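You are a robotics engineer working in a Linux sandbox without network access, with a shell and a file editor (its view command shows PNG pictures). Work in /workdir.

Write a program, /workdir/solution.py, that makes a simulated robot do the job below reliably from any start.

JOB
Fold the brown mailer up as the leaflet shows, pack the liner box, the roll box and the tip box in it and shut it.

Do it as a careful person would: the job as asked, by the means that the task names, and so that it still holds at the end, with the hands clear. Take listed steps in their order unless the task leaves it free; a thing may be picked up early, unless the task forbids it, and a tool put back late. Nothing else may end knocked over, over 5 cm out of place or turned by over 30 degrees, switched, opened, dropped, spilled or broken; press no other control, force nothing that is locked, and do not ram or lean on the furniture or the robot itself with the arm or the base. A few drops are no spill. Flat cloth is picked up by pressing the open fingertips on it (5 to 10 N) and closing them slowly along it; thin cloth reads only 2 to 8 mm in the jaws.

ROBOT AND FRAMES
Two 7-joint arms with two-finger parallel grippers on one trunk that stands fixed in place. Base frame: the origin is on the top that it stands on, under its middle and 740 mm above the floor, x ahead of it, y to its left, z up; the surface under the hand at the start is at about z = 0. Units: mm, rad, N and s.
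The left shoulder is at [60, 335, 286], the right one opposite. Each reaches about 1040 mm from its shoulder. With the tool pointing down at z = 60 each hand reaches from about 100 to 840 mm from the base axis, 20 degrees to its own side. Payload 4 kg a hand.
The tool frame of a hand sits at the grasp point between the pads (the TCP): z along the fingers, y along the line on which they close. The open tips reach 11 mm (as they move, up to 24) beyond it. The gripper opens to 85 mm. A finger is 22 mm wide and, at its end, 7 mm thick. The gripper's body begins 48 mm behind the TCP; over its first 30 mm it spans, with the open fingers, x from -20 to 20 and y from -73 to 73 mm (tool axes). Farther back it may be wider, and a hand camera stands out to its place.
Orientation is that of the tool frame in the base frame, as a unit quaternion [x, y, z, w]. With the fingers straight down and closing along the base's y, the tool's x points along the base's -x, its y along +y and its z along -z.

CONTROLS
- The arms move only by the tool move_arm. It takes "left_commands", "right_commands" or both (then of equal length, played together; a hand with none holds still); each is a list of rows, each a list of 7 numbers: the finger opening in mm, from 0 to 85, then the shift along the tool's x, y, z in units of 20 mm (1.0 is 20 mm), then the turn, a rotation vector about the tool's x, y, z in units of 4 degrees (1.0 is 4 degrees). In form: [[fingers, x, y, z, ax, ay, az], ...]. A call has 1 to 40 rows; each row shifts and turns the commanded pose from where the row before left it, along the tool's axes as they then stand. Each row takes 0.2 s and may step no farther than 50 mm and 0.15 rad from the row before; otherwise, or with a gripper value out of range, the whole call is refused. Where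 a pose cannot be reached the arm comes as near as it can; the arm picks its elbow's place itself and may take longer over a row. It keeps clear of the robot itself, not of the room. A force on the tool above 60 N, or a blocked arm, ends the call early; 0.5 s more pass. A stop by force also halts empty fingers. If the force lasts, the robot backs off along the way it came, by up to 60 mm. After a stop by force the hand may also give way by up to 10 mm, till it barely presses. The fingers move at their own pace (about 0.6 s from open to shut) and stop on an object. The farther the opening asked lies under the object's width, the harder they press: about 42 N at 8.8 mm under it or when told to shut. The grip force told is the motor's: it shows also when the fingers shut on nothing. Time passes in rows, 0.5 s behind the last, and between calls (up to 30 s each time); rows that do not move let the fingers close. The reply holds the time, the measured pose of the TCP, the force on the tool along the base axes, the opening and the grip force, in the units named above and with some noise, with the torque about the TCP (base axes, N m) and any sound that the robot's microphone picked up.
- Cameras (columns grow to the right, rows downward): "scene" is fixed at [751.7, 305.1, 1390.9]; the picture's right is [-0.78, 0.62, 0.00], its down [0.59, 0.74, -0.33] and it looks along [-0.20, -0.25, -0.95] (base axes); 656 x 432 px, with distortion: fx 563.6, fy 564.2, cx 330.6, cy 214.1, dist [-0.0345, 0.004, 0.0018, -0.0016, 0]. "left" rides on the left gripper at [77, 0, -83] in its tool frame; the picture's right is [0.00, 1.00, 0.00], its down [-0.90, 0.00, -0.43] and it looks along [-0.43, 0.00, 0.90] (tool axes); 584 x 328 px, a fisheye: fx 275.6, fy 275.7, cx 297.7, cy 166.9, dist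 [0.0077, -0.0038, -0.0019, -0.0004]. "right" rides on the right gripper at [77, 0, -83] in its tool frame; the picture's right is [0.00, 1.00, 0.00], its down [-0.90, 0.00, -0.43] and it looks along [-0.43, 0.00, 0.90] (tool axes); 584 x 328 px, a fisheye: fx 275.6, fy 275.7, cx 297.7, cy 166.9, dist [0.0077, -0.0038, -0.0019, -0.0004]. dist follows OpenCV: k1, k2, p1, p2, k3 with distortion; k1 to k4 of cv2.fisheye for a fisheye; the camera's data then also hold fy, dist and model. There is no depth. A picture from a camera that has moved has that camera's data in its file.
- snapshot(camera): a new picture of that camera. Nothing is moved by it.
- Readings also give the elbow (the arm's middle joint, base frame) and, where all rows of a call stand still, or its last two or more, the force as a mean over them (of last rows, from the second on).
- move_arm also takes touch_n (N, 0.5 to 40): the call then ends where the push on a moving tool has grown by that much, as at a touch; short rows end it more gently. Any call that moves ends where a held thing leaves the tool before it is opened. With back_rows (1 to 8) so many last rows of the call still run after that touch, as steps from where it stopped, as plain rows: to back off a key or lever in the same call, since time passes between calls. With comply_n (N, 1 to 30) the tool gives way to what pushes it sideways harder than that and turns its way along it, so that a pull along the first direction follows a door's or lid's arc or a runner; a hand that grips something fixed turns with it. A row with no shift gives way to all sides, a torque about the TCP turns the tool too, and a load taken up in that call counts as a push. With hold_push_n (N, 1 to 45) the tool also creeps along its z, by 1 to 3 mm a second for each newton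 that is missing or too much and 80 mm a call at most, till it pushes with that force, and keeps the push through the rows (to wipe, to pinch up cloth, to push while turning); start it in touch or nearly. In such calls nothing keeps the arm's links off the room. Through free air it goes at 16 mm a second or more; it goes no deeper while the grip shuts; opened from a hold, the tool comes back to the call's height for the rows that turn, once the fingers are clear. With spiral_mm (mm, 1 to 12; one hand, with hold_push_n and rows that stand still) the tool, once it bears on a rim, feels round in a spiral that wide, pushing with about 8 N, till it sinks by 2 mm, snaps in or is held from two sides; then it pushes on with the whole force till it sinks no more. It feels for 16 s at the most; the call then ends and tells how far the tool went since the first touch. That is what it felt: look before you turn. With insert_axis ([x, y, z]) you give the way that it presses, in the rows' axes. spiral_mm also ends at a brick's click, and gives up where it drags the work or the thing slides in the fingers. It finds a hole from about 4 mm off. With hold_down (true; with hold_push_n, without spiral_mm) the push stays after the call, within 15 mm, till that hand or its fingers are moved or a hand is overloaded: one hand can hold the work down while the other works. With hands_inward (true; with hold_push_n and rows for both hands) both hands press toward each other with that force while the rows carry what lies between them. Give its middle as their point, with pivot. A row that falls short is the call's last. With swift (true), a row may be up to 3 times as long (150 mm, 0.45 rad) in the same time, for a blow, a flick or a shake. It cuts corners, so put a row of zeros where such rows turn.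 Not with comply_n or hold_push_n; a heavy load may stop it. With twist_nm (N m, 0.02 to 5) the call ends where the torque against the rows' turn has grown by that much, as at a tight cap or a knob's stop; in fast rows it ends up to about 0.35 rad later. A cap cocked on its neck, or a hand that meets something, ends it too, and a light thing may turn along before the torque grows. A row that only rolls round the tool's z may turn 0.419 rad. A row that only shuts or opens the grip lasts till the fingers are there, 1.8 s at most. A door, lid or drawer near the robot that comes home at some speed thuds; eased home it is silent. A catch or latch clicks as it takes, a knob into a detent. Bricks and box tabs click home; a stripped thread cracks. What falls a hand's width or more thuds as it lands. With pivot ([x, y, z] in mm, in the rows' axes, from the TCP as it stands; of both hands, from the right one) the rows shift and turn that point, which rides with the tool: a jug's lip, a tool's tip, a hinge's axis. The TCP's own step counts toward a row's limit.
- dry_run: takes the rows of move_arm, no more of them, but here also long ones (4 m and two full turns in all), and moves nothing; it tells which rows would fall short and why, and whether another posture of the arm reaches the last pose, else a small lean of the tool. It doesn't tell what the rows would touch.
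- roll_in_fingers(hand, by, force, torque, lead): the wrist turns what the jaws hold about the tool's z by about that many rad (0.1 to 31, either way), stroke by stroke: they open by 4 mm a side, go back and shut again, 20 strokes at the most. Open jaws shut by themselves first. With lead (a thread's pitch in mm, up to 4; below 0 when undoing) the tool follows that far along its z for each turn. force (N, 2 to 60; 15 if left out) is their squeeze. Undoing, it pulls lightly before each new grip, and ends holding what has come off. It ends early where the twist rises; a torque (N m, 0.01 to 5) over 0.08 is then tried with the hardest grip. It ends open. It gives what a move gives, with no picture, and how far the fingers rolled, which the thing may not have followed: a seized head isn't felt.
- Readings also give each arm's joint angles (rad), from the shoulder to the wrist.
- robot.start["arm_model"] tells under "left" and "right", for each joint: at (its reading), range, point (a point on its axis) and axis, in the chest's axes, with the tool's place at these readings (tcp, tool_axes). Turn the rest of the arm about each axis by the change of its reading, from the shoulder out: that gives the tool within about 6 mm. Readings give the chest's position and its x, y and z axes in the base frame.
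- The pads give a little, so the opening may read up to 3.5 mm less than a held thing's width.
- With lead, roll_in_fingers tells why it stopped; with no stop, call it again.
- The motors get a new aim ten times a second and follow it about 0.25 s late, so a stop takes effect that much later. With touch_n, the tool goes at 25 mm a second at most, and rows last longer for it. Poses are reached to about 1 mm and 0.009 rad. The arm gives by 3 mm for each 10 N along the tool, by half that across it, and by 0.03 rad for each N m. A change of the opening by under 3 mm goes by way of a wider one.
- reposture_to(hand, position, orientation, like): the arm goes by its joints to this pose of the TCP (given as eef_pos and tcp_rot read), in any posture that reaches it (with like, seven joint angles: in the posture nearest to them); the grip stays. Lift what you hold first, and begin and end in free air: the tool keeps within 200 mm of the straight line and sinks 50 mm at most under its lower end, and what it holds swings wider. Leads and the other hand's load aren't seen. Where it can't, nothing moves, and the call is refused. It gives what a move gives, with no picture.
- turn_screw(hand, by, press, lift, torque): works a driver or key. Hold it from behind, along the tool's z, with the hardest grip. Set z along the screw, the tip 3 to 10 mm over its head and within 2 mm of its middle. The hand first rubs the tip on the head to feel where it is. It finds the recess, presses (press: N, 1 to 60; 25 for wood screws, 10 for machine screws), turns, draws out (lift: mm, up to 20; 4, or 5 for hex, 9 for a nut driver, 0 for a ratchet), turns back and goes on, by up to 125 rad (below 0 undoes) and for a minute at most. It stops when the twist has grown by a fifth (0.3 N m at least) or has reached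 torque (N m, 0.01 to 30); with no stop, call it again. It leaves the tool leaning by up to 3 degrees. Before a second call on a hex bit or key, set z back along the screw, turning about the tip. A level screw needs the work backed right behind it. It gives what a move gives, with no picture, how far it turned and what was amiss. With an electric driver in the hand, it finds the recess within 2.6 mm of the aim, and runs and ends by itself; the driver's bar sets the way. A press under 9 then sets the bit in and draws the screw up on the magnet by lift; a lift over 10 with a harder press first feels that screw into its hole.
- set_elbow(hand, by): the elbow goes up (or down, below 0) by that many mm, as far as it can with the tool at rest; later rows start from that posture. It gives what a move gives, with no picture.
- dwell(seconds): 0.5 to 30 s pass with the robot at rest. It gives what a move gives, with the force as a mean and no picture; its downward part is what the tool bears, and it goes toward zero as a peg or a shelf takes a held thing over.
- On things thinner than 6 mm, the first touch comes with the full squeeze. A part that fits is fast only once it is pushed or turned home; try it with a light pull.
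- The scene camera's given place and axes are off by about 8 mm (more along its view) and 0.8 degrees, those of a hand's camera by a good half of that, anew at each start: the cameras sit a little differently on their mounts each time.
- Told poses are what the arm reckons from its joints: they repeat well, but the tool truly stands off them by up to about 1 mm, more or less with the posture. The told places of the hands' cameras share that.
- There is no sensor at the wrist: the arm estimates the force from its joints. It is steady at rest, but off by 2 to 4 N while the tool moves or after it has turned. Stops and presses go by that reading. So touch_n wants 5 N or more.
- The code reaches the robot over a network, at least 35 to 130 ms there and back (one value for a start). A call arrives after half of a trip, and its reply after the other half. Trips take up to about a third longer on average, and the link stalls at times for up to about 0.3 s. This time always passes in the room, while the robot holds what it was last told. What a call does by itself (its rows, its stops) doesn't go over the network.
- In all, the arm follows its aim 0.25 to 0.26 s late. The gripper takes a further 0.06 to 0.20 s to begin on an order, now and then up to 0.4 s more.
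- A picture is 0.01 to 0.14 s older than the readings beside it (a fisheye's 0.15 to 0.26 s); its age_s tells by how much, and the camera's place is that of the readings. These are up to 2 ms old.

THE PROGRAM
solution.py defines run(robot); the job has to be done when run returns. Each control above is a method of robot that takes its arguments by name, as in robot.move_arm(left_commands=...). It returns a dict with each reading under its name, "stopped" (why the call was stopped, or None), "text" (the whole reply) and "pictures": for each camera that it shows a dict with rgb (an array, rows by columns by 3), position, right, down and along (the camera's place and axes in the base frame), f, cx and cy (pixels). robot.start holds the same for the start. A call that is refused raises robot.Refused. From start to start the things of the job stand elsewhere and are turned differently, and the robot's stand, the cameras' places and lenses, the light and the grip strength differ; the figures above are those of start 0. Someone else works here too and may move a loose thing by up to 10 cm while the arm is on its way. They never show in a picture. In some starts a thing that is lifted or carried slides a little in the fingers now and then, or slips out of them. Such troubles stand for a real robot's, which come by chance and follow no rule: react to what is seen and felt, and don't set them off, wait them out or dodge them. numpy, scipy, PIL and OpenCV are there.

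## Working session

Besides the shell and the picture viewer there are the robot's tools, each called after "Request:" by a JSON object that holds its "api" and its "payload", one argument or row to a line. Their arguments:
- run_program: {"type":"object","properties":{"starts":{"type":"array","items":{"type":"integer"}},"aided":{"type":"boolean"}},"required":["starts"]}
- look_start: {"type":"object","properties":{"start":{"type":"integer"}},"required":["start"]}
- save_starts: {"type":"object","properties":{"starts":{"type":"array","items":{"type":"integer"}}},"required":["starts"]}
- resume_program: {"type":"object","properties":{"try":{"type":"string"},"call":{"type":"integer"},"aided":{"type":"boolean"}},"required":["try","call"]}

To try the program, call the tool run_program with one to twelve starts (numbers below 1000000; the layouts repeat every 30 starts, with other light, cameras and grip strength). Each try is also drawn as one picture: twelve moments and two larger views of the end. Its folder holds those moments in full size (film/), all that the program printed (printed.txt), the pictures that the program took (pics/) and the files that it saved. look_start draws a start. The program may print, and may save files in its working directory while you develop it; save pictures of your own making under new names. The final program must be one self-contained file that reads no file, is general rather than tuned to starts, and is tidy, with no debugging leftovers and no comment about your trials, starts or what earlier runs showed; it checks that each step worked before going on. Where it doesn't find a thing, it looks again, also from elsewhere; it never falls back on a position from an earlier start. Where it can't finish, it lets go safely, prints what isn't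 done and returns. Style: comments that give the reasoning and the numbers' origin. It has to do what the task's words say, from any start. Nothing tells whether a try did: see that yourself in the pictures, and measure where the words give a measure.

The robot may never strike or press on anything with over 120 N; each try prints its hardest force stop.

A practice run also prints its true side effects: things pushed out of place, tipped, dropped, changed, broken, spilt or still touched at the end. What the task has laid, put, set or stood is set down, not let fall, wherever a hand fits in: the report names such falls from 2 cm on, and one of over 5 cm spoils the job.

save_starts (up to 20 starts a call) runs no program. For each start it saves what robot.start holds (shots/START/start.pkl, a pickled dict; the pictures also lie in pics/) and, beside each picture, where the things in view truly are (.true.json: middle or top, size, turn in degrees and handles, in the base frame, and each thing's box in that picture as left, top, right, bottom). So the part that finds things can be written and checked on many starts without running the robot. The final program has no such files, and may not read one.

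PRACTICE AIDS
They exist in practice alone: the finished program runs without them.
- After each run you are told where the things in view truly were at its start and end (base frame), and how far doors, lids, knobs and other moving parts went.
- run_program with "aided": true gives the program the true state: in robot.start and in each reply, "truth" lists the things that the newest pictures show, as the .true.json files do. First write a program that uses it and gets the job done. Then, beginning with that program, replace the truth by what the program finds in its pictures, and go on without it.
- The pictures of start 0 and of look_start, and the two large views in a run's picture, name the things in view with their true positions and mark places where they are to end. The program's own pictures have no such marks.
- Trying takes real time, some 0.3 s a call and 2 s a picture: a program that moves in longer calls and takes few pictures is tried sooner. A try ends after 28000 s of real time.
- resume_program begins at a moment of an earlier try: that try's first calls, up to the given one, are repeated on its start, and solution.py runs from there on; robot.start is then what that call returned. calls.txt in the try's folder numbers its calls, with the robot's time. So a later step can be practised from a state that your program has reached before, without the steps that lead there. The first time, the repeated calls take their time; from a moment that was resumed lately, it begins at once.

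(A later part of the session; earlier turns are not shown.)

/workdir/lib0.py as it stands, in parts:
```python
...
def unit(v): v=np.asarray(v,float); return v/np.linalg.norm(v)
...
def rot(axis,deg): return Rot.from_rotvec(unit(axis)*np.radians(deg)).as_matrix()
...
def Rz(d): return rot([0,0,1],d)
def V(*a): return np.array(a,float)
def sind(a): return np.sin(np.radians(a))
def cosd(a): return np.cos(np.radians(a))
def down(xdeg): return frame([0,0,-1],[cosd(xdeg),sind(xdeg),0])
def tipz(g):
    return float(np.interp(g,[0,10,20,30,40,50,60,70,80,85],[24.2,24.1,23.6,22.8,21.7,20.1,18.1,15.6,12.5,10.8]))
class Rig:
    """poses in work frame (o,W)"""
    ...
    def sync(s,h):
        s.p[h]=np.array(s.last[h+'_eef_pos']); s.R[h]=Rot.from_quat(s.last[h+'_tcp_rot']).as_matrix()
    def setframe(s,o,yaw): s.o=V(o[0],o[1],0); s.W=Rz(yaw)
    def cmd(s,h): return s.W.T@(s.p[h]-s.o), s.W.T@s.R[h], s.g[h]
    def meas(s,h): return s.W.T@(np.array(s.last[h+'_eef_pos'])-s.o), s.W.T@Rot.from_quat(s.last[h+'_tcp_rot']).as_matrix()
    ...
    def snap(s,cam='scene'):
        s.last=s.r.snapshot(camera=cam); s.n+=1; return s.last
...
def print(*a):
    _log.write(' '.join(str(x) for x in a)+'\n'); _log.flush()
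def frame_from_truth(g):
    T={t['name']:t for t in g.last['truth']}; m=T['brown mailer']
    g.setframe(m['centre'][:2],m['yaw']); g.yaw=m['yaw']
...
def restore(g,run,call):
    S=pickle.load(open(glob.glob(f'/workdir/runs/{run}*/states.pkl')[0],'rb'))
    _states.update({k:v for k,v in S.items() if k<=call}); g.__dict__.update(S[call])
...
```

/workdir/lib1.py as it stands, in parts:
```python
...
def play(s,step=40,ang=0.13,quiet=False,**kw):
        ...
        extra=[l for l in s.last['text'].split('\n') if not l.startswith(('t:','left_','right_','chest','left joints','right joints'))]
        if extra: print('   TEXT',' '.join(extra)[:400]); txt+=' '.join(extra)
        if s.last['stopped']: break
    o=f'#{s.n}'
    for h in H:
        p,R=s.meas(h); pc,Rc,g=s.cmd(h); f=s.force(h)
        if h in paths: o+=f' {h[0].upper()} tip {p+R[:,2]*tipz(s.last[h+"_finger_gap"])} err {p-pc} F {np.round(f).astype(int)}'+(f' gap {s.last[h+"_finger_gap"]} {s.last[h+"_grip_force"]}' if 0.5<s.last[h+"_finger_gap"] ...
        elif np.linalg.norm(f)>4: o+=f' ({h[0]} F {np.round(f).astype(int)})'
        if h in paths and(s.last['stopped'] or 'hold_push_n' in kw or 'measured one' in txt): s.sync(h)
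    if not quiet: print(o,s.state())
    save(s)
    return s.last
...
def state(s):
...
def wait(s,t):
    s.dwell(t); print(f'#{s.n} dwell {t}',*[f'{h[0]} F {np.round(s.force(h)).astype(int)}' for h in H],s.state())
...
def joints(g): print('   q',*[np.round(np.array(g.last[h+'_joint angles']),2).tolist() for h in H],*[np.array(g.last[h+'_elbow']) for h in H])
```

```bash
cd /workdir && ./lg | cut -c1-900; python3 - <<'E'
import cv2,glob,numpy as np
f=sorted(glob.glob(sorted(glob.glob('runs/*'))[-1]+'/pics/*.png'))[-3:]
ims=[cv2.imread(x) for x in f]; print(f)
ims=[cv2.resize(i,(584,int(584*i.shape[0]/i.shape[1]))) for i in ims]
cv2.imwrite('v/a.png',np.vstack(ims))
E
```

```text
{'at': [-0.3187, 0.52395, -0.85573, 1.57621, 0.4119, 1.23168, 2.5323], 'range': [[-3.05433, 3.05433], [-2.19911, 2.19911], [-3.05433, 3.05433], [0.03491, 2.53073], [-3.05433, 3.05433], [-2.04204, 2.04204], [-3.05433, 3.05433]], 'point': [[60.0, -330.0, -128.3], [58.3, -335.1, 0.0], [156.3, -374.1, 182.2], [253.6, -401.9, 366.7], [412.1, -284.0, 299.8], [493.9, -226.7, 264.6], [493.8, -226.5, 97.1]], 'axis': [[0.0, 0.0, 1.0], [0.3134, 0.9496, 0.0], [-0.4751, 0.1568, -0.8658], [-0.4154, 0.8275, 0.3778], [-0.7731, -0.54, 0.3327], [-0.5725, 0.8199, 0.0003], [0.0002, -0.0003, 1.0]], 'slides': [False, False, False, False, False, False, False], 'tcp': [493.7, -226.5, -44.9], 'tool_axes': [[-1.0, -0.0003, 0.0002], [-0.0003, 1.0, 0.0003], [-0.0002, 0.0003, -1.0]]}
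left [0. 0. 60.] {'stopped': None, 'text': "left hand would fall short: row 1 (row 1: the arm would meet the robot's body; short by 94.0 mm and 0.0 rad; no clear posture reaches the last pose from here)", 'left hand would fall short': "row 1 (row 1: the arm would meet the robot's body; short by 94.0 mm and 0.0 rad; no clear posture reaches the last pose from here)"}
left [70. 0. 60.] {'stopped': None, 'text': "left hand would fall short: row 1 (row 1: the arm would meet the robot's body; short by 28.0 mm and 0.017 rad; no clear posture reaches the last pose from here; it does with the tool turned by [-0.262, 0.052, 0.0] rad about the base axes)", 'left hand would fall short': "row 1 (row 1: the arm would meet the robot's body; short by 28.0 mm and 0.017 rad; no clear posture reaches the last pose from here; it does with the tool turned by [-0.262, 0.052, 0.0] rad about the base axes)"}
left [120. 0. 30.] {'stopped': None, 'text': 'every row is in reach', 'every row is in reach': ''}
left [44. 179. 10.] {'stopped': None, 'text': 'left hand would fall short: row 1 (row 1: joint 4 at its end (1 is at the shoulder); short by 169.0 mm and 0.122 rad; no clear posture reaches the last pose from here; it does with the tool turned by [0.227, 0.471, 0.0] rad about the base axes)', 'left hand would fall short': 'row 1 (row 1: joint 4 at its end (1 is at the shoulder); short by 169.0 mm and 0.122 rad; no clear posture reaches the last pose from here; it does with the tool turned by [0.227, 0.471, 0.0] rad about the base axes)'}
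right [44. 179. 10.] {'stopped': None, 'text': 'every row is in reach', 'every row is in reach': ''}
right [400. 0. 30.] {'stopped': None, 'text': 'right hand would fall short: row 1 (row 1: joint 7 at its end (1 is at the shoulder); short by 60.0 mm and 0.384 rad; another posture of the arm reaches the last pose)', 'right hand would fall short': 'row 1 (row 1: joint 7 at its end (1 is at the shoulder); short by 60.0 mm and 0.384 rad; another posture of the arm reaches the last pose)'}
right [400. -100. 30.] {'stopped': None, 'text': 'every row is in reach', 'every row is in reach': ''}
#1 L tip [307.2 199.9 192.] err [0. 0. 0.2] F [1 -1 -2] R tip [307.7 -199.7 192.] err [0.4 0.3 0.3] F [4 -1 2] | 
 q [0.14, 0.98, -0.15, 1.35, -0.19, 2.0, 1.3] [0.07, 1.0, -0.3, 1.35, -0.14, 1.98, 1.2] [407. 286. 519.1] [413.1 -311.9 515.1]
['runs/017_start27/pics/009_left.png', 'runs/017_start27/pics/010_right.png', 'runs/017_start27/pics/011_scene.png']
```

View /workdir/v/a.png

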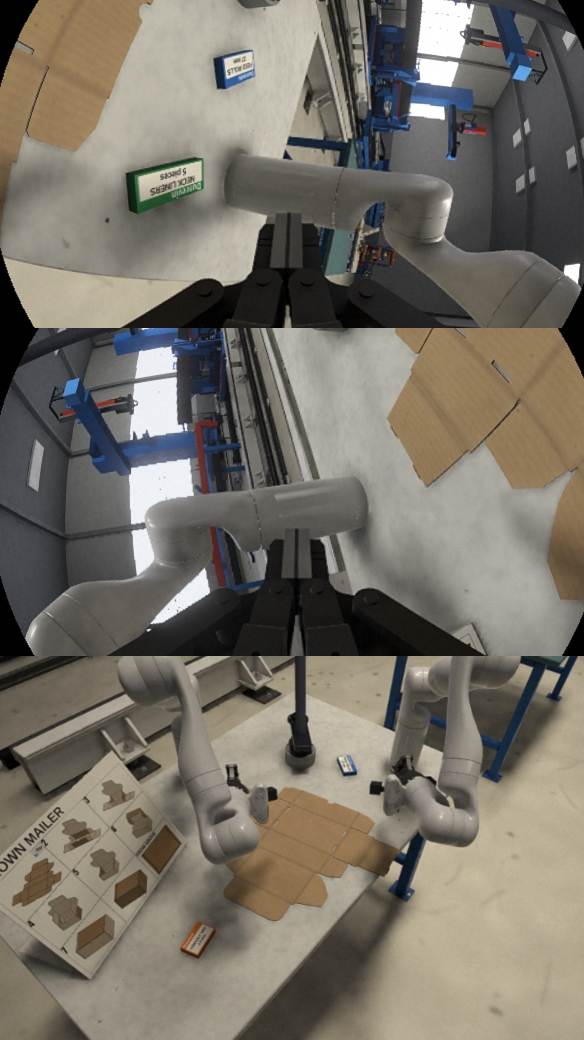

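```bash
cd /workdir
cat > geo.py <<'E'
import numpy as np, cv2
src=open('/workdir/lib0.py').read().split('class Rig')[0]; exec(src)
def at(P,R,g=0,off=(0,0,0)): return (np.asarray(P,float)-R@(V(0,0,tipz(g))+off),R,g)
def hand_boxes(g):
    t=tipz(g); B=[]   # name,x0,x1,y0,y1,z0,z1 tool frame
    for s in(1,-1):
        def add(n,x,y0,y1,z0,z1): B.append((n,-x,x,*sorted((s*y0,s*y1)),z0,z1))
        add('pad',11,g/2,g/2+7,t-37,t); add('back',11,g/2+7,g/2+12,t-44,t-5)
        w0=g/2+30; w1=np.interp(g,[0,40,85],[62,67,73])
        for k in range(6):
            z1=t-46+(-68-t+46)*k/6; z0=t-46+(-68-t+46)*(k+1)/6; w=w0+(w1-w0)*(k+1)/6
            add('link',14,g/2*(1-k/6),w,z0,z1); add('link',19.5,g/2*(1-k/6),w-14,z0,z1)
        add('link',14,0,w1,-85,-68)
    B+=[('palm',-20,20,-40,40,-80,-48),('cam',0,98,-22,22,-115,-80),('block',-53,0,-25,25,-122,-80),('vis',0,90,-45,45,-181,-136)]
    return B
def hand_sdf(pose,P):
    p,R,g=pose; q=(P-p)@R; D={}
    for n,x0,x1,y0,y1,z0,z1 in hand_boxes(g):
        d=np.maximum(V(x0,y0,z0)-q,q-V(x1,y1,z1)); d=np.linalg.norm(np.maximum(d,0),axis=1)+np.minimum(d.max(1),0); D[n]=min(D.get(n,1e9),d.min())
    for n,r,z0,z1 in(('body',38,-136,-80),('wrist',46,-350,-136)):
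        d=np.stack([np.hypot(q[:,0],q[:,1])-r,np.maximum(z0-q[:,2],q[:,2]-z1)],1); D[n]=(np.linalg.norm(np.maximum(d,0),axis=1)+np.minimum(d.max(1),0)).min()
    return D
def hand_pts(pose):
    p,R,g=pose; P=[]
    for n,x0,x1,y0,y1,z0,z1 in hand_boxes(g):
        P.append(np.stack(np.meshgrid(*[np.linspace(a,b,2+int((b-a)/12)) for a,b in((x0,x1),(y0,y1),(z0,z1))]),-1).reshape(-1,3))
    t=np.linspace(0,6.28,24)
    for z in np.arange(-80,-351,-10): r=38 if z>-136 else 46; P.append(np.stack([r*np.cos(t),r*np.sin(t),z+0*t],1))
    return np.vstack(P)@R.T+p
def fill(poly,st=4):
    poly=np.array(poly,float); lo,hi=poly.min(0),poly.max(0)
    G=np.stack(np.meshgrid(np.arange(lo[0],hi[0],st),np.arange(lo[1],hi[1],st)),-1).reshape(-1,2)
    G=[q for q in G if cv2.pointPolygonTest(poly.astype(np.float32),tuple(map(float,q)),False)>=0]
    for a,b in zip(poly,np.roll(poly,-1,0)): G+=list(np.linspace(a,b,2+int(np.linalg.norm(b-a)/2)))
    G=np.array(G); return np.column_stack([G,np.full(len(G),1.5)])
def rect(x0,x1,y0,y1): return[(x0,y0),(x1,y0),(x1,y1),(x0,y1)]
PAN={'B':(None,None,None,rect(-98,98,-59,59)),'FW':('B',(0,-59),(-1,0),rect(-96.5,96.5,-130,-59)),'BW':('B',(0,59),(1,0),rect(-96.5,96.5,59,130)),
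 'lid':('BW',(0,130.1),(1,0),rect(-87,87,130,244.6)),'TF':('lid',(0,244.6),(1,0),[(-83,244.6),(83,244.6),(83,295),(70,309),(-70,309),(-83,295)])}
for s,n in((1,'R'),(-1,'L')):
    m=lambda P,t=1:[(s*x,t*y) for x,y in P]; ear=[(95,62),(150,62),(150,112),(125,126),(95,129)]
    PAN[n+'FE']=('FW',(95*s,0),(0,-s),m(ear,-1)); PAN[n+'BE']=('BW',(95*s,0),(0,-s),m(ear))
    PAN[n+'LW']=('lid',(87*s,0),(0,-s),m([(87,133),(100,135),(125,150),(150,182),(150,217),(87,238)]))
    PAN[n+'OW']=('B',(98.3*s,0),(0,-s),m(rect(98.3,169.3,-60,60))); PAN[n+'WT']=(n+'OW',(169.3*s,0),(0,-s),m(rect(169.3,176,-57,57)))
    PAN[n+'IW']=(n+'WT',(176*s,0),(0,-s),m([(176,-57),(246.5,-53),(246.5,53),(176,57)]))
PTS={k:fill(v[3]) for k,v in PAN.items()}
def move(k,P,A):
    while PAN[k][0]:
        par,o,ax,_=PAN[k]; o=V(*o,1.5); P=(P-o)@rot([*ax,0],A.get(k,A.get(k[1:],0))).T+o; k=par
    return P
def clear(pose,A,lim=8,skip=()):
    o=[]
    for k in PAN:
        if k in skip or k=='B': continue
        D=hand_sdf(pose,move(k,PTS[k],A))
        o+=[f'{k}:{n} {d-1.5:.0f}' for n,d in D.items() if d-1.5<lim and(n!='back' or d<D['pad']-1)]
    P=hand_pts(pose); s=-(P-pose[0])@pose[1][:,2]; z=P[s>20,2].min()
    if z<lim+3:o.append(f'table {z:.0f}')
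    return ', '.join(o)
def hh(a,b):
    D=hand_sdf(a,hand_pts(b)); n=min(D,key=D.get); return f'HH {n} {D[n]:.0f}'
def lean(ax,ay,az):
    """hand whose body leans ax deg toward +X and ay toward +Y, camera azimuth az"""
    u=unit([np.tan(np.radians(ax)),np.tan(np.radians(ay)),1]); a=np.cross([0,0,1],u)
    return (rot(a,np.degrees(np.arccos(u[2]))) if np.linalg.norm(a)>1e-9 else np.eye(3))@down(az)
def wrist(pose,h,c=(335,0)):
    p,R,g=pose; w=p-309.5*R[:,2]; b=V(c[0]+w[1],c[1]-w[0],w[2]); return f'W{np.round(b).astype(int)} d{np.linalg.norm(b-V(60,335 if h=="left" else -335,286)):.0f}'
E
cat > t1.py <<'E'
from geo import *
# FW
Hd=at((-10,12,3),lean(10,42,180),0,(0,0,0))
print(wrist(Hd,'right'))
for a in(15,60,90,120,145):
    L=at((-30,-59-55*cosd(a)-1.5*sind(a),55*sind(a)+1.5-1.5*cosd(a)),lean(0,-15,90),0,(11,0,0))
    print(a,clear(L,{'FW':a}),'|',clear(Hd,{'FW':a}),hh(L,Hd),wrist(L,'left'))
print('BW')
Hd=at((40,-20,3),lean(-10,-15,-90)); print(clear(Hd,{'FW':85}),wrist(Hd,'left'))
for a,l,ln in((60,0,50),(75,0,42),(90,0,32),(110,-10,30),(130,-35,30),(145,-52,30)):
    L=at((40,59+55*cosd(a)+1.5*sind(a),55*sind(a)+1.5-1.5*cosd(a)),lean(10,ln,90),0,(-11,0,0)); A={'FW':85,'BW':a,'lid':l}
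    print(a,clear(L,A),'|',clear(Hd,A),hh(L,Hd),wrist(L,'right'))
E
python3 t1.py
```

```text
W[568 -33 249] d592
15 FW:pad -5 |  HH cam 83 W[125  30 334] d316
60 FW:pad -4 |  HH cam 82 W[150  30 368] d328
90 FW:pad -0 |  HH cam 68 W[178  30 376] d339
120 FW:pad 0 |  HH cam 49 W[205  30 369] d348
145 FW:pad 0 |  HH pad 29 W[223  30 354] d352
BW
FW:link 4, FW:palm 3 W[230  16 321] d363
60 BW:pad 0, lid:pad 5, lid:link 7, lid:block -3, TF:block 1, RLW:block 6 | FW:link 4, FW:palm 3 HH pad 101 W[684 -77 253] d676
75 BW:pad 0, lid:pad 7 | FW:link 4, FW:palm 3 HH pad 88 W[639 -83 293] d632
90 BW:pad 0, lid:pad 8 | FW:link 4, FW:palm 3 HH pad 73 W[580 -89 331] d577
110 BW:pad 0 | FW:link 4, FW:palm 3 HH pad 55 W[551 -90 334] d551
130 BW:pad 0 | FW:link 4, FW:palm 3, lid:block 2 HH pad 38 W[534 -90 325] d535
145 BW:pad -1 | FW:link 4, FW:palm 3, lid:block -8, lid:body 6, TF:block -1 HH pad 30 W[524 -90 315] d526
```

```bash
cd /workdir && cat >> lib1.py <<'E'
def lean(ax,ay,az):
    u=unit([np.tan(np.radians(ax)),np.tan(np.radians(ay)),1]); a=np.cross([0,0,1],u)
    return (rot(a,np.degrees(np.arccos(u[2]))) if np.linalg.norm(a)>1e-9 else np.eye(3))@down(az)
def split(R,h):
    u=-R[:,2]; a=np.cross([0,0,1],u); n=np.linalg.norm(a); rv=a/n*np.arctan2(n,u[2]) if n>1e-9 else np.zeros(3)
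    x=Rot.from_rotvec(-rv).as_matrix()@R[:,0]; az=np.degrees(np.arctan2(x[1],x[0])); lo=-130 if h=='right' else -230
    return rv,(az-lo)%360+lo
def between(g,h,a,b,n=None):
    """poses from a to b, the wrist turning the way round that its last joint allows"""
    r0,a0=split(g.W@a[1],h); r1,a1=split(g.W@b[1],h); n=n or 1+int(abs(a1-a0)//40)
    return [(a[0]+(b[0]-a[0])*u,g.W.T@Rot.from_rotvec(r0+(r1-r0)*u).as_matrix()@down(a0+(a1-a0)*u),a[2]+(b[2]-a[2])*u) for u in np.linspace(0,1,n+1)[1:]]
def up(pose,z): return (V(pose[0][0],pose[0][1],max(z,pose[0][2])),pose[1],pose[2])
def shift(pose,*d): return (pose[0]+V(*d),pose[1],pose[2])
def route(g,h,pose,z=120):
    a=up(g.cmd(h),z); return [a]+between(g,h,a,up(pose,z))+[pose]
def travel(g,z=120,**kw): g.play(**{h:route(g,h,p,z) for h,p in kw.items()},ang=.145,quiet=True)
def low(P,R,gap=0):
    """pose whose lowest finger corner is at height P[2], tip centre over P"""
    c=np.array([(x,y,z) for x in(-11,11) for y,z in((gap/2+7,0),(-gap/2-7,0),(gap/2+12,-5),(-gap/2-12,-5))])
    return at(V(*P)-V(0,0,(c@R.T)[:,2].min()),R,gap)
def feel(g,h,d,n=6):
    g.play(**{h:[shift(g.cmd(h),*d)]},touch_n=n,step=3); return bool(g.last['stopped'])
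def press(g,h,depth=11):
    feel(g,h,(0,0,-14)); g.play(**{h:[shift(g.cmd(h),0,0,-depth)]*3},step=4)
def refit(g):
    for k in range(2):
        T={t['name']:t for t in g.last['truth']}
        if 'brown mailer' in T: break
        g.snap('scene')
    if 'brown mailer' in T: frame_from_truth(g); print('frame',g.o,g.yaw)
E
cat > stages.py <<'E'
exec(open('/workdir/lib1.py').read())
def turn27(g):
    frame_from_truth(g); c0,y0=g.o.copy(),g.yaw
    P=lambda s,x,z:at((s*x,134.5,z),down(90+90*s))
    travel(g,200,right=P(1,165,10),left=P(-1,165,10))
    g.play(right=[P(1,165,.8),P(1,123,.8)],left=[P(-1,165,.8),P(-1,123,.8)],step=8)
    path={'left':[],'right':[]}
    for u in np.linspace(0,1,13)[1:]:
        c=c0+(V(335,0,0)-c0)*u; W=Rz(y0+(-90-y0)*u)
        for h,s in(('right',1),('left',-1)):
            p,R,_=P(s,123,.8); path[h].append((g.W.T@(c+W@p-g.o),g.W.T@W@R,0))
    g.play(**path); g.setframe((335,0),-90)
    g.play(right=[P(1,135,.8),P(1,135,60)],left=[P(-1,135,.8),P(-1,135,60)],step=15); refit(g); joints(g)
def front(g):
    Hd=low((-10,12,9),lean(10,42,180)); X=-30
    travel(g,80,right=Hd,left=at((X,-139,6),down(90),0,(11,0,0)))
    press(g,'right',11); joints(g)
    feel(g,'left',(0,0,-12)); z=g.cmd('left')[0][2]-24.2; g.play(left=[shift(g.cmd('left'),0,0,.3)],quiet=True)
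    feel(g,'left',(0,16,0)); y=g.cmd('left')[0][1]+11; print('edge',y,z)
    def A(a,r,ln,n): return at((X,y+71-r*cosd(a)+n*sind(a),z+1.5+r*sind(a)+n*cosd(a)),lean(0,-ln,90),0,(11,0,0))
    g.play(left=[A(0,64.5,0,-1.2)]*3,step=3)
    g.play(left=[A(a,64.5+a/60,0,-1.2) for a in range(4,61,8)])
    g.play(left=[A(60,80,0,-1.2),A(40,90,8,0),A(8,85,15,0)],step=15)
    g.play(left=[A(20,58,15,-1.5)]+[A(a,55,15,-1.5) for a in range(30,146,12)]+[A(145,55,15,-1.5)]*3,step=15)
    g.wait(30)
    g.play(left=[A(a,55,15,-1.5) for a in range(135,50,-12)]+[A(60,100,15,0)],step=20)
    g.play(right=[shift(g.cmd('right'),0,20,70)]); refit(g)
E
cat > solution.py <<'E'
exec(open('/workdir/stages.py').read())
def run(robot):
    g=Rig(robot); turn27(g); front(g)
E
```

```text
(no output)
```

Request:
{"api": "run_program", "payload": {
  "starts": [27],
  "aided": true
}}

```text
start 27: the program ran to its end; ended at 67 s after 17 calls; force stops 0; side effects: none; picture: runs/018_start27/film.png
truly, at the start (base frame, mm): brown mailer middle [315.0, -7.0, 2.0], turned -126.0 degrees; liner box middle [215.0, 253.0, 8.0], turned -14.0 degrees; brown mailer inside top [318.0, -10.0, 3.0], turned -126.0 degrees; roll box middle [52.0, 146.0, 8.0], turned 5.0 degrees; tip box middle [642.0, -301.0, 8.0], turned 150.0 degrees; brown mailer tuck flap middle [539.0, -169.0, 2.0], turned to -0.0 degrees (shut 90.0, open 0.0); brown mailer right lid wing middle [400.0, -209.0, 2.0], turned to 0.0 degrees (shut 90.0, open 0.0); brown mailer lid middle [467.0, -117.0, 2.0], turned to -0.0 degrees (shut 90.0, open 0.0); brown mailer left inner wall middle [438.0, 164.0, 2.0], turned to -0.0 degrees (shut 90.0, open 0.0); brown mailer left wall top middle [416.0, 133.0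, 2.0], turned to -0.0 degrees (shut 90.0, open 0.0); brown mailer left outer wall middle [393.0, 101.0, 2.0], turned to -0.0 degrees (shut 90.0, open 0.0); brown mailer left front ear middle [310.0, 146.0, 2.0], turned to -0.0 degrees (shut 90.0, open 0.0); brown mailer left back ear middle [461.0, 37.0, 2.0], turned to 0.0 degrees (shut 90.0, open 0.0); brown mailer right back ear middle [319.0, -160.0, 2.0], turned to 0.0 degrees (shut 90.0, open 0.0); brown mailer back wall middle [391.0, -63.0, 2.0], turned to -0.0 degrees (shut 90.0, open 0.0); brown mailer left lid wing middle [533.0, -25.0, 2.0], turned to 0.0 degrees (shut 90.0, open 0.0)
truly, at the end (base frame, mm): brown mailer middle [347.0, -1.0, 2.0], turned -102.0 degrees; liner box middle [215.0, 253.0, 8.0], turned -14.0 degrees; brown mailer inside top [351.0, -2.0, 3.0], turned -102.0 degrees; roll box middle [52.0, 146.0, 8.0], turned 5.0 degrees; tip box middle [642.0, -301.0, 8.0], turned 150.0 degrees; brown mailer back wall middle [439.0, -21.0, 2.0], turned to 0.0 degrees (shut 90.0, open 0.0); brown mailer front wall middle [254.0, 19.0, 2.0], turned to 0.7 degrees (shut 90.0, open 0.0); brown mailer left front ear middle [281.0, 137.0, 2.0], turned to 0.0 degrees (shut 90.0, open 0.0); brown mailer left back ear middle [463.0, 98.0, 2.0], turned to 0.1 degrees (shut 90.0, open 0.0); brown mailer left outer wall middle [374.0, 130.0, 2.0], turned to 0.0 degrees (shut 90.0, open 0.0); brown mailer right back ear middle [413.0, -139.0, 2.0], turned to 0.1 degrees (shut 90.0, open 0.0); brown mailer right outer wall middle [319.0, -132.0, 2.0], turned to 0.0 degrees (shut 90.0, open 0.0); brown mailer lid middle [530.0, -40.0, 2.0], turned to -0.0 degrees (shut 90.0, open 0.0); brown mailer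 right front ear middle [230.0, -100.0, 2.0], turned to 0.0 degrees (shut 90.0, open 0.0); brown mailer left wall top middle [383.0, 168.0, 2.0], turned to 0.0 degrees (shut 90.0, open 0.0); brown mailer left lid wing middle [554.0, 71.0, 2.0], turned to 0.1 degrees (shut 90.0, open 0.0)
truly, parts that move: brown mailer tuck flap turns from 90 (shut) to 0 (open) degrees: -0 at the start, -0 to 0.2 on the way, 0.2 at the end; brown mailer right lid wing turns from 90 (shut) to 0 (open) degrees: 0 at the start, 0 to 0 on the way, 0 at the end; brown mailer lid turns from 90 (shut) to 0 (open) degrees: -0 at the start, -0 to -0 on the way, -0 at the end; brown mailer left inner wall turns from 90 (shut) to 0 (open) degrees: -0 at the start, -0 to -0 on the way, 0 at the end; brown mailer left wall top turns from 90 (shut) to 0 (open) degrees: -0 at the start, -0 to -0 on the way, 0 at the end; brown mailer left outer wall turns from 90 (shut) to 0 (open) degrees: -0 at the start, -0 to -0 on the way, 0 at the end; brown mailer left front ear turns from 90 (shut) to 0 (open) degrees: -0 at the start, -0 to -0 on the way, 0 at the end; brown mailer left back ear turns from 90 (shut) to 0 (open) degrees: 0 at the start, -0.1 to 0.1 on the way, 0.1 at the end
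```

```bash
cd /workdir && sed -i "s/s\/ \\\\]\/]\/g'/s\/ \\\\]\/]\/g; s\/the force on the tool changed.*\/touch\/'/" lg && ./lg | cut -c1-250
```

```text
#2 L tip [-123.7 134.6 1.2] err [-0.6 0.1 0.4] F [0 0 0] R tip [122.9 134.8 0.5] err [-0.1 0.3 -0.3] F [3 2 3] | 
#3 L tip [-196.4 49.1 2.5] err [-0.5 0.4 1.7] F [3 1 2] R tip [2.5 193.3 2.4] err [-0.6 0.2 1.6] F [4 2 9] | M [-19 11 2] y25 t0 
#4 L tip [-135.3 134.9 60.] err [-0.4 0.3 0.] F [1 -1 -2] R tip [134.8 134.2 59.8] err [-0.2 -0.3 -0.2] F [2 1 2] | M [-2 0 2] y-11 t0 
frame [335. 2. 0.] -101.0
 q [0.33, 0.63, -0.16, 1.79, 0.13, 0.72, 1.01] [0.1, 0.7, -0.53, 1.78, 0.47, 0.8, 0.71] [294. 255.1 627.] [325.9 -310.1 611.]
 TEXT stopped in row 5 (right hand): touch
#6 R tip [-10.2 11.9 6.4] err [-0.2 -0.1 5.4] F [0 1 3] | 
#7 R tip [-10.1 11.8 5.8] err [0. 0. 10.3] F [4 -1 23] | 
 q [1.23, 0.55, 0.16, 2.34, -0.31, 0.26, -0.6] [0.11, 1.19, -0.71, 1.4, 0.07, 1.15, 0.75] [138.9 123. 643.9] [448.2 -295.1 445.1]
 TEXT stopped in row 4 (left hand): touch
#8 L tip [-30.1 -149.6 -0.4] err [-0.1 0.3 5.6] F [2 0 1] | 
#10 L tip [-31. -135. -0.2] err [-0.9 -1.3 -0.1] F [-1 -3 0] | M [0 6 2] y0 t0 
edge -122.69176093418741 -0.3999999999999986
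#11 L tip [-30.9 -128.1 0.2] err [-0.8 -0.8 0.3] F [-2 -3 -2] | M [1 12 2] y-1 t0 
#12 L tip [-30.8 -95.8 57.4] err [-0.8 0.6 0.2] F [-2 0 -1] | M [1 12 2] y-1 t0 
#13 L tip [-30.8 -146.2 10.1] err [-0.7 0.3 0.] F [-2 -1 -1] | M [1 12 2] y-1 t0 
#14 L tip [-30.1 -18.5 31.] err [-0. -0.3 -0.] F [0 -1 0] | M [1 12 2] y-1 t0 
#15 dwell 30 l F [-3 -1 0] r F [0 2 2] | M [1 12 2] y-1 t0 
#16 L tip [-30.4 -112.7 85.7] err [-0.4 -0.3 0.9] F [-2 -1 -2] | M [1 12 2] y-1 t0 
#17 R tip [-10.1 32.2 76.6] err [0. 0.3 11.1] F [2 0 -2] | M [1 12 2] y-1 t0 
frame [347. -1. 0.] -102.0
```

```bash
cd /workdir
python3 - <<'E'
s=open('lib1.py').read()
s=s.replace("""        if h in paths and(s.last['stopped'] or 'hold_push_n' in kw or 'measured one' in txt): s.sync(h)""",
"""        if s.last['stopped'] or 'measured one' in txt or(h in paths and 'hold_push_n' in kw): s.sync(h)
        elif h in paths and np.linalg.norm(p-pc)>3 and np.linalg.norm(f)<4.5 and np.linalg.norm(p-pc)>np.linalg.norm(f): s.sync(h); o+=' RESYNC'""")
s+='''
def press(g,h,n=25):
    R=g.cmd(h)[1]
    g.play(**{h:[g.cmd(h)]*8},hold_push_n=n,hold_down=True,insert_axis=[float(a) for a in R.T@V(0,0,-1)])
'''
open('lib1.py','w').write(s)
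s=open('stages.py').read()
a=s.index('def turn27'); b=s.index('def front')
s=s[:a]+'''def turn27(g):
    frame_from_truth(g); c0,y0=g.o.copy(),g.yaw
    P=lambda s,x,z:at((s*x,134.5,z),down(90+90*s)); Z=-1.8
    travel(g,200,right=P(1,165,10),left=P(-1,165,10))
    g.play(right=[P(1,165,Z),P(1,124,Z)],left=[P(-1,165,Z),P(-1,124,Z)],step=8)
    for k in range(3):
        path={'left':[],'right':[]}
        for u in np.linspace(k/3,(k+1)/3,7)[1:]:
            c=c0+(V(335,0,0)-c0)*u; W=Rz(y0+(-90-y0)*u)
            for h,s in(('right',1),('left',-1)):
                p,R,_=P(s,124,Z); path[h].append((g.W.T@(c+W@p-g.o),g.W.T@W@R,0))
        g.play(**path)
    g.setframe((335,0),-90)
    g.play(right=[P(1,135,Z),P(1,135,60)],left=[P(-1,135,Z),P(-1,135,60)],step=15); refit(g)
'''+s[b:].replace("press(g,'right',11); joints(g)","press(g,'right',25)").replace("(-10,12,9)","(-10,12,6)")
open('stages.py','w').write(s)
E
```

```text
(no output)
```

Request:
{"api": "run_program", "payload": {
  "starts": [27],
  "aided": true
}}

```text
start 27: the program ran to its end; ended at 69 s after 18 calls; force stops 0; side effects: none; picture: runs/019_start27/film.png
truly, at the start (base frame, mm): brown mailer middle [315.0, -7.0, 2.0], turned -126.0 degrees; liner box middle [215.0, 253.0, 8.0], turned -14.0 degrees; brown mailer inside top [318.0, -10.0, 3.0], turned -126.0 degrees; roll box middle [52.0, 146.0, 8.0], turned 5.0 degrees; tip box middle [642.0, -301.0, 8.0], turned 150.0 degrees; brown mailer tuck flap middle [539.0, -169.0, 2.0], turned to -0.0 degrees (shut 90.0, open 0.0); brown mailer right lid wing middle [400.0, -209.0, 2.0], turned to 0.0 degrees (shut 90.0, open 0.0); brown mailer lid middle [467.0, -117.0, 2.0], turned to -0.0 degrees (shut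 90.0, open 0.0); brown mailer left inner wall middle [438.0, 164.0, 2.0], turned to -0.0 degrees (shut 90.0, open 0.0); brown mailer left wall top middle [416.0, 133.0, 2.0], turned to -0.0 degrees (shut 90.0, open 0.0); brown mailer left outer wall middle [393.0, 101.0, 2.0], turned to -0.0 degrees (shut 90.0, open 0.0); brown mailer left front ear middle [310.0, 146.0, 2.0], turned to -0.0 degrees (shut 90.0, open 0.0); brown mailer left back ear middle [461.0, 37.0, 2.0], turned to 0.0 degrees (shut 90.0, open 0.0); brown mailer right back ear middle [319.0, -160.0, 2.0], turned to 0.0 degrees (shut 90.0, open 0.0); brown mailer back wall middle [391.0, -63.0, 2.0], turned to -0.0 degrees (shut 90.0, open 0.0); brown mailer left lid wing middle [533.0, -25.0, 2.0], turned to 0.0 degrees (shut 90.0, open 0.0)
truly, at the end (base frame, mm): brown mailer middle [339.0, -3.0, 2.0], turned -91.0 degrees; liner box middle [215.0, 253.0, 8.0], turned -14.0 degrees; brown mailer inside top [343.0, -3.0, 3.0], turned -91.0 degrees; roll box middle [52.0, 146.0, 8.0], turned 5.0 degrees; tip box middle [642.0, -301.0, 8.0], turned 150.0 degrees; brown mailer back wall middle [433.0, -4.0, 2.0], turned to 0.0 degrees (shut 90.0, open 0.0); brown mailer front wall middle [245.0, -1.0, 4.0], turned to 4.5 degrees (shut 90.0, open 0.0); brown mailer left front ear middle [247.0, 120.0, 4.0], turned to 0.0 degrees (shut 90.0, open 0.0); brown mailer left back ear middle [434.0, 117.0, 2.0], turned to 0.1 degrees (shut 90.0, open 0.0); brown mailer left outer wall middle [341.0, 131.0, 2.0], turned to 0.0 degrees (shut 90.0, open 0.0); brown mailer right back ear middle [430.0, -126.0, 2.0], turned to 0.1 degrees (shut 90.0, open 0.0); brown mailer lid middle [526.0, -6.0, 2.0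], turned to -0.0 degrees (shut 90.0, open 0.0); brown mailer right outer wall middle [337.0, -137.0, 2.0], turned to 0.1 degrees (shut 90.0, open 0.0); brown mailer right front ear middle [244.0, -123.0, 4.0], turned to 0.0 degrees (shut 90.0, open 0.0); brown mailer left wall top middle [341.0, 170.0, 2.0], turned to -0.0 degrees (shut 90.0, open 0.0); brown mailer left lid wing middle [528.0, 108.0, 2.0], turned to 0.0 degrees (shut 90.0, open 0.0)
truly, parts that move: brown mailer tuck flap turns from 90 (shut) to 0 (open) degrees: -0 at the start, -0 to -0 on the way, -0 at the end; brown mailer right lid wing turns from 90 (shut) to 0 (open) degrees: 0 at the start, 0 to 0 on the way, 0 at the end; brown mailer lid turns from 90 (shut) to 0 (open) degrees: -0 at the start, -0 to -0 on the way, -0 at the end; brown mailer left inner wall turns from 90 (shut) to 0 (open) degrees: -0 at the start, -0 to -0 on the way, -0 at the end; brown mailer left wall top turns from 90 (shut) to 0 (open) degrees: -0 at the start, -0 to -0 on the way, -0 at the end; brown mailer left outer wall turns from 90 (shut) to 0 (open) degrees: -0 at the start, -0 to -0 on the way, 0 at the end; brown mailer left front ear turns from 90 (shut) to 0 (open) degrees: -0 at the start, -0 to -0 on the way, 0 at the end; brown mailer left back ear turns from 90 (shut) to 0 (open) degrees: 0 at the start, 0 to 0.1 on the way, 0.1 at the end
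```

```bash
cd /workdir && ./lg | cut -c1-250
```

```text
#2 L tip [-125.3 134.7 -0.3] err [-1.2 0.1 1.5] F [-2 0 3] R tip [126.1 134.6 -0.3] err [2. 0. 1.5] F [6 3 9] | 
#3 L tip [-155.2 110.4 -0.4] err [-0.1 0.5 1.4] F [3 1 2] R tip [88.4 160.3 -0.5] err [0.8 -0.9 1.3] F [5 -2 10] | M [-4 6 2] y11 t0 
#4 L tip [-180.5 81. -0.4] err [-0.9 0.4 1.4] F [3 1 2] R tip [49.3 180.9 -0.5] err [2.3 -0.4 1.3] F [7 0 11] | M [-8 11 2] y23 t0 
#5 L tip [-197.5 48.3 -0.6] err [-0.7 0.3 1.2] F [2 2 2] R tip [4.8 193.9 -0.5] err [0.8 0.2 1.3] F [6 2 10] | M [-15 16 2] y36 t0 
#6 L tip [-135.1 135.1 60.] err [-0.1 0.6 0.] F [3 -1 -2] R tip [135.5 134.2 60.4] err [0.5 -0.2 0.4] F [4 2 2] | M [4 1 2] y0 t0 
frame [336. -4. 0.] -90.0
#8 R tip [-9.2 11.7 5.8] err [0.8 -0.2 -6.4] F [5 1 25] | 
 TEXT stopped in row 4 (left hand): touch
#9 L tip [-30.2 -149.9 -0.5] err [-0.2 0.1 5.5] F [1 0 1] (r F [5 1 25]) | 
 TEXT stopped in row 6 (left hand): touch
#11 L tip [-30.1 -139.9 0.1] err [0.1 -6. 0.3] F [1 -2 -1] (r F [4 2 24]) | 
edge -128.9 -0.5
#12 L tip [-31. -137.9 -0.4] err [-1. -4.3 -0.2] F [0 -11 2] (r F [5 3 25]) | M [-1 2 2] y-1 t0 
#13 L tip [-30.5 -102.3 57.4] err [-0.5 0.4 0.3] F [0 -3 0] (r F [4 4 25]) | M [-1 3 2] y-1 t0 FW 4 
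#14 L tip [-30.5 -153. 9.9] err [-0.4 -0.3 -0.1] F [0 -2 0] (r F [4 4 25]) | M [-1 3 2] y-1 t0 
#15 L tip [-31.2 -24.8 31.5] err [-1.2 -0.5 0.6] F [1 -2 0] (r F [4 4 25]) | M [-1 3 2] y-1 t0 
#16 dwell 30 l F [-1 -1 1] r F [3 4 24] | M [-1 3 2] y-1 t0 
#17 L tip [-29.8 -119.2 85.1] err [0.2 -0.6 0.4] F [1 -1 1] (r F [4 4 24]) | M [-1 3 2] y-1 t0 
#18 R tip [-9.4 31.4 65.6] err [0.3 -1. -10.1] F [2 3 1] RESYNC | M [-1 3 2] y-1 t0 
frame [339. -3. 0.] -91.0
```

```bash
cd /workdir
python3 - <<'E'
s=open('stages.py').read()
s=s.replace("press(g,'right',25)","press(g,'right',40)").replace("A(0,64.5,0,-1.2)","A(0,60,0,-1.2)").replace("g.play(left=[A(a,64.5+a/60,0,-1.2) for a in range(4,61,8)])",
"g.play(left=[A(a,60+a/60,0,-1.2) for a in range(4,29,8)]); g.play(left=[A(a,60+a/60,0,-1.2) for a in range(36,61,8)])")
open('stages.py','w').write(s)
E
cat > solution.py <<'E'
exec(open('/workdir/stages.py').read())
def run(robot):
    g=Rig(robot); restore(g,'019',6); refit(g); front(g)
E
```

```text
(no output)
```

Request:
{"api": "resume_program", "payload": {
  "try": "019_start27",
  "call": 6,
  "aided": true
}}

```text
start 27: the program ran to its end; ended at 70 s after 13 calls; force stops 0; side effects: none; picture: runs/020_start27/film.png
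truly, at the start (base frame, mm): brown mailer middle [315.0, -7.0, 2.0], turned -126.0 degrees; liner box middle [215.0, 253.0, 8.0], turned -14.0 degrees; brown mailer inside top [318.0, -10.0, 3.0], turned -126.0 degrees; roll box middle [52.0, 146.0, 8.0], turned 5.0 degrees; tip box middle [642.0, -301.0, 8.0], turned 150.0 degrees; brown mailer tuck flap middle [539.0, -169.0, 2.0], turned to -0.0 degrees (shut 90.0, open 0.0); brown mailer right lid wing middle [400.0, -209.0, 2.0], turned to 0.0 degrees (shut 90.0, open 0.0); brown mailer lid middle [467.0, -117.0, 2.0], turned to -0.0 degrees (shut 90.0, open 0.0); brown mailer left inner wall middle [438.0, 164.0, 2.0], turned to -0.0 degrees (shut 90.0, open 0.0); brown mailer left wall top middle [416.0, 133.0, 2.0], turned to -0.0 degrees (shut 90.0, open 0.0); brown mailer left outer wall middle [393.0, 101.0, 2.0], turned to -0.0 degrees (shut 90.0, open 0.0); brown mailer left front ear middle [310.0, 146.0, 2.0], turned to -0.0 degrees (shut 90.0, open 0.0); brown mailer left back ear middle [461.0, 37.0, 2.0], turned to 0.0 degrees (shut 90.0, open 0.0); brown mailer right back ear middle [319.0, -160.0, 2.0], turned to 0.0 degrees (shut 90.0, open 0.0); brown mailer back wall middle [391.0, -63.0, 2.0], turned to -0.0 degrees (shut 90.0, open 0.0); brown mailer left lid wing middle [533.0, -25.0, 2.0], turned to 0.0 degrees (shut 90.0, open 0.0)
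truly, at the end (base frame, mm): brown mailer middle [340.0, -2.0, 2.0], turned -91.0 degrees; liner box middle [215.0, 253.0, 8.0], turned -14.0 degrees; brown mailer inside top [344.0, -2.0, 3.0], turned -91.0 degrees; roll box middle [52.0, 146.0, 8.0], turned 5.0 degrees; tip box middle [642.0, -301.0, 8.0], turned 150.0 degrees; brown mailer back wall middle [435.0, -3.0, 2.0], turned to 0.0 degrees (shut 90.0, open 0.0); brown mailer front wall middle [277.0, -1.0, 37.0], turned to 83.3 degrees (shut 90.0, open 0.0); brown mailer left front ear middle [278.0, 120.0, 35.0], turned to -0.9 degrees (shut 90.0, open 0.0); brown mailer left back ear middle [435.0, 118.0, 2.0], turned to 0.2 degrees (shut 90.0, open 0.0); brown mailer right back ear middle [432.0, -125.0, 2.0], turned to 0.3 degrees (shut 90.0, open 0.0); brown mailer left outer wall middle [342.0, 132.0, 2.0], turned to 0.1 degrees (shut 90.0, open 0.0); brown mailer lid middle [528.0, -4.0, 2.0], turned to -0.0 degrees (shut 90.0, open 0.0); brown mailer right outer wall middle [339.0, -136.0, 2.0], turned to 0.1 degrees (shut 90.0, open 0.0); brown mailer right front ear middle [275.0, -123.0, 35.0], turned to -0.9 degrees (shut 90.0, open 0.0); brown mailer left wall top middle [342.0, 171.0, 2.0], turned to -0.1 degrees (shut 90.0, open 0.0); brown mailer left lid wing middle [529.0, 109.0, 2.0], turned to 0.1 degrees (shut 90.0, open 0.0)
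truly, parts that move: brown mailer tuck flap turns from 90 (shut) to 0 (open) degrees: -0 at the start, -0 to -0 on the way, -0 at the end; brown mailer right lid wing turns from 90 (shut) to 0 (open) degrees: 0 at the start, 0 to 0 on the way, 0 at the end; brown mailer lid turns from 90 (shut) to 0 (open) degrees: -0 at the start, -0 to -0 on the way, -0 at the end; brown mailer left inner wall turns from 90 (shut) to 0 (open) degrees: -0 at the start, -0 to -0 on the way, -0 at the end; brown mailer left wall top turns from 90 (shut) to 0 (open) degrees: -0 at the start, -0.1 to -0 on the way, -0.1 at the end; brown mailer left outer wall turns from 90 (shut) to 0 (open) degrees: -0 at the start, -0 to 0.1 on the way, 0.1 at the end; brown mailer left front ear turns from 90 (shut) to 0 (open) degrees: -0 at the start, -9.9 to 0.1 on the way, -0.9 at the end; brown mailer left back ear turns from 90 (shut) to 0 (open) degrees: 0 at the start, 0 to 0.2 on the way, 0.2 at the end
```

```bash
cd /workdir && ./lg | cut -c1-250
```

```text
frame [336. -4. 0.] -90.0
#8 R tip [-9.2 11.8 5.7] err [0.8 -0.1 -6.5] F [8 -1 41] | 
 TEXT stopped in row 4 (left hand): touch
#9 L tip [-29.9 -150.1 -0.3] err [0.1 -0.2 5.7] F [0 0 0] (r F [8 -1 39]) | 
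 TEXT stopped in row 6 (left hand): touch
#11 L tip [-30.7 -140.2 0.1] err [-0.8 -6. 0.1] F [1 -1 -1] (r F [8 -1 39]) | 
edge -129.2 -0.3000000000000007
#12 L tip [-32.1 -137. 0.] err [-1.9 -7.5 0.] F [-1 -13 1] (r F [8 3 40]) | M [-1 4 2] y-1 t0 
#13 L tip [-32.3 -131. 27.8] err [-2.1 -7.4 -0.7] F [0 -15 2] (r F [8 4 40]) | M [-1 4 2] y-1 t0 FW 23 
#14 L tip [-32. -107.7 57.6] err [-1.8 -6.8 4.2] F [-2 -13 13] (r F [8 4 39]) | M [-1 4 2] y-1 t0 FW 54 
#15 L tip [-29.2 -152.9 10.] err [1. 0.1 -0.2] F [2 -1 1] (r F [7 4 39]) | M [-1 4 2] y-1 t0 FW 23 
#16 L tip [-29.3 -25.3 33.9] err [0.9 -0.7 2.8] F [1 -5 6] (r F [7 4 39]) | M [-1 4 2] y-1 t0 FW 139 LFE -9 RFE -9 
#17 dwell 30 l F [0 -4 6] r F [6 4 38] | M [-2 4 2] y-1 t0 
#18 L tip [-28.8 -119. 85.3] err [1.3 -0.2 0.4] F [1 0 2] (r F [7 4 38]) | M [-2 4 2] y-1 t0 FW 83 LFE -1 RFE -1 
#19 R tip [-9. 30.9 58.8] err [0.4 -1.1 -16.7] F [1 4 2] RESYNC | M [-2 4 2] y-1 t0 
frame [340. -2. 0.] -91.0
```

```bash
cd /workdir
cat >> stages.py <<'E'
def tip(g,h):
    p,R=g.meas(h); return p+R[:,2]*tipz(g.last[h+'_finger_gap'])
def back(g):
    n=unit([.316,.949,0]); E=V(103,232.7,0); R=down(71.6)
    travel(g,130,left=low((45,-20,6),lean(-10,-15,-90)),right=at(E+9*n+V(0,0,6),R,0,(-11,0,0)))
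    press(g,'left',40); joints(g)
    feel(g,'right',(0,0,-12)); g.play(right=[shift(g.cmd('right'),0,0,.3)],quiet=True)
    feel(g,'right',-16*n); e=g.cmd('right')[0]-V(0,0,24.2)-11*n; print('edge',e)
    def A(a,pre): return at(V(e[0],e[1]-102.6,e[2]+1.2)+Rx(a)@(V(0,102.6,-1.2)-pre*n),R,0,(-11,0,0))
    g.play(right=[A(0,8)]*3,step=3)
    g.play(right=[A(a,8) for a in range(3,22,6)]); g.play(right=[A(a,8) for a in range(27,46,6)])
    B=lambda x,y,z,ax,ay:at((x,y,z),lean(ax,ay,90),0,(-11,0,0))
    g.play(right=[A(45,-10),B(106,248,35,10,12),B(106,245,12,18,22)],step=15); g.snap('scene'); print(g.state())
    def C(r,a,x,ax,ay): return B(x,59+r*cosd(a),1.5+r*sind(a),ax,ay)
    g.play(right=[C(170,6,106,18,22),C(165,15,106,18,24),C(162,28,106,18,28)],step=15)
    g.play(right=[C(158,40,106,18,32),C(152,52,106,18,37)],step=15); g.snap('scene'); print(g.state()); joints(g)
    g.play(right=[C(150,54,50,10,37)],step=15)
    g.play(right=[C(110,62,45,10,37)],step=12)
    g.play(right=[C(80,70,45,10,37),C(56,78,45,10,36)],step=8); g.snap('scene'); print(g.state())
    D=lambda a:B(45,59+55*cosd(a)+1.5*sind(a),55*sind(a)+1.5-1.5*cosd(a),10,32)
    g.play(right=[D(a) for a in range(88,125,12)],step=15)
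    g.play(right=[D(136),D(147),D(147),D(147)],step=15); g.snap('scene'); print(g.state())
    g.wait(30)
    g.play(right=[D(a) for a in range(135,70,-12)]+[shift(D(75),0,50,30)],step=20)
    g.play(left=[shift(g.cmd('left'),0,0,100)]); refit(g); g.snap('scene'); print(g.state())
E
cat > solution.py <<'E'
exec(open('/workdir/stages.py').read())
def run(robot):
    g=Rig(robot); restore(g,'020',19); refit(g); back(g)
E
```

```text
(no output)
```

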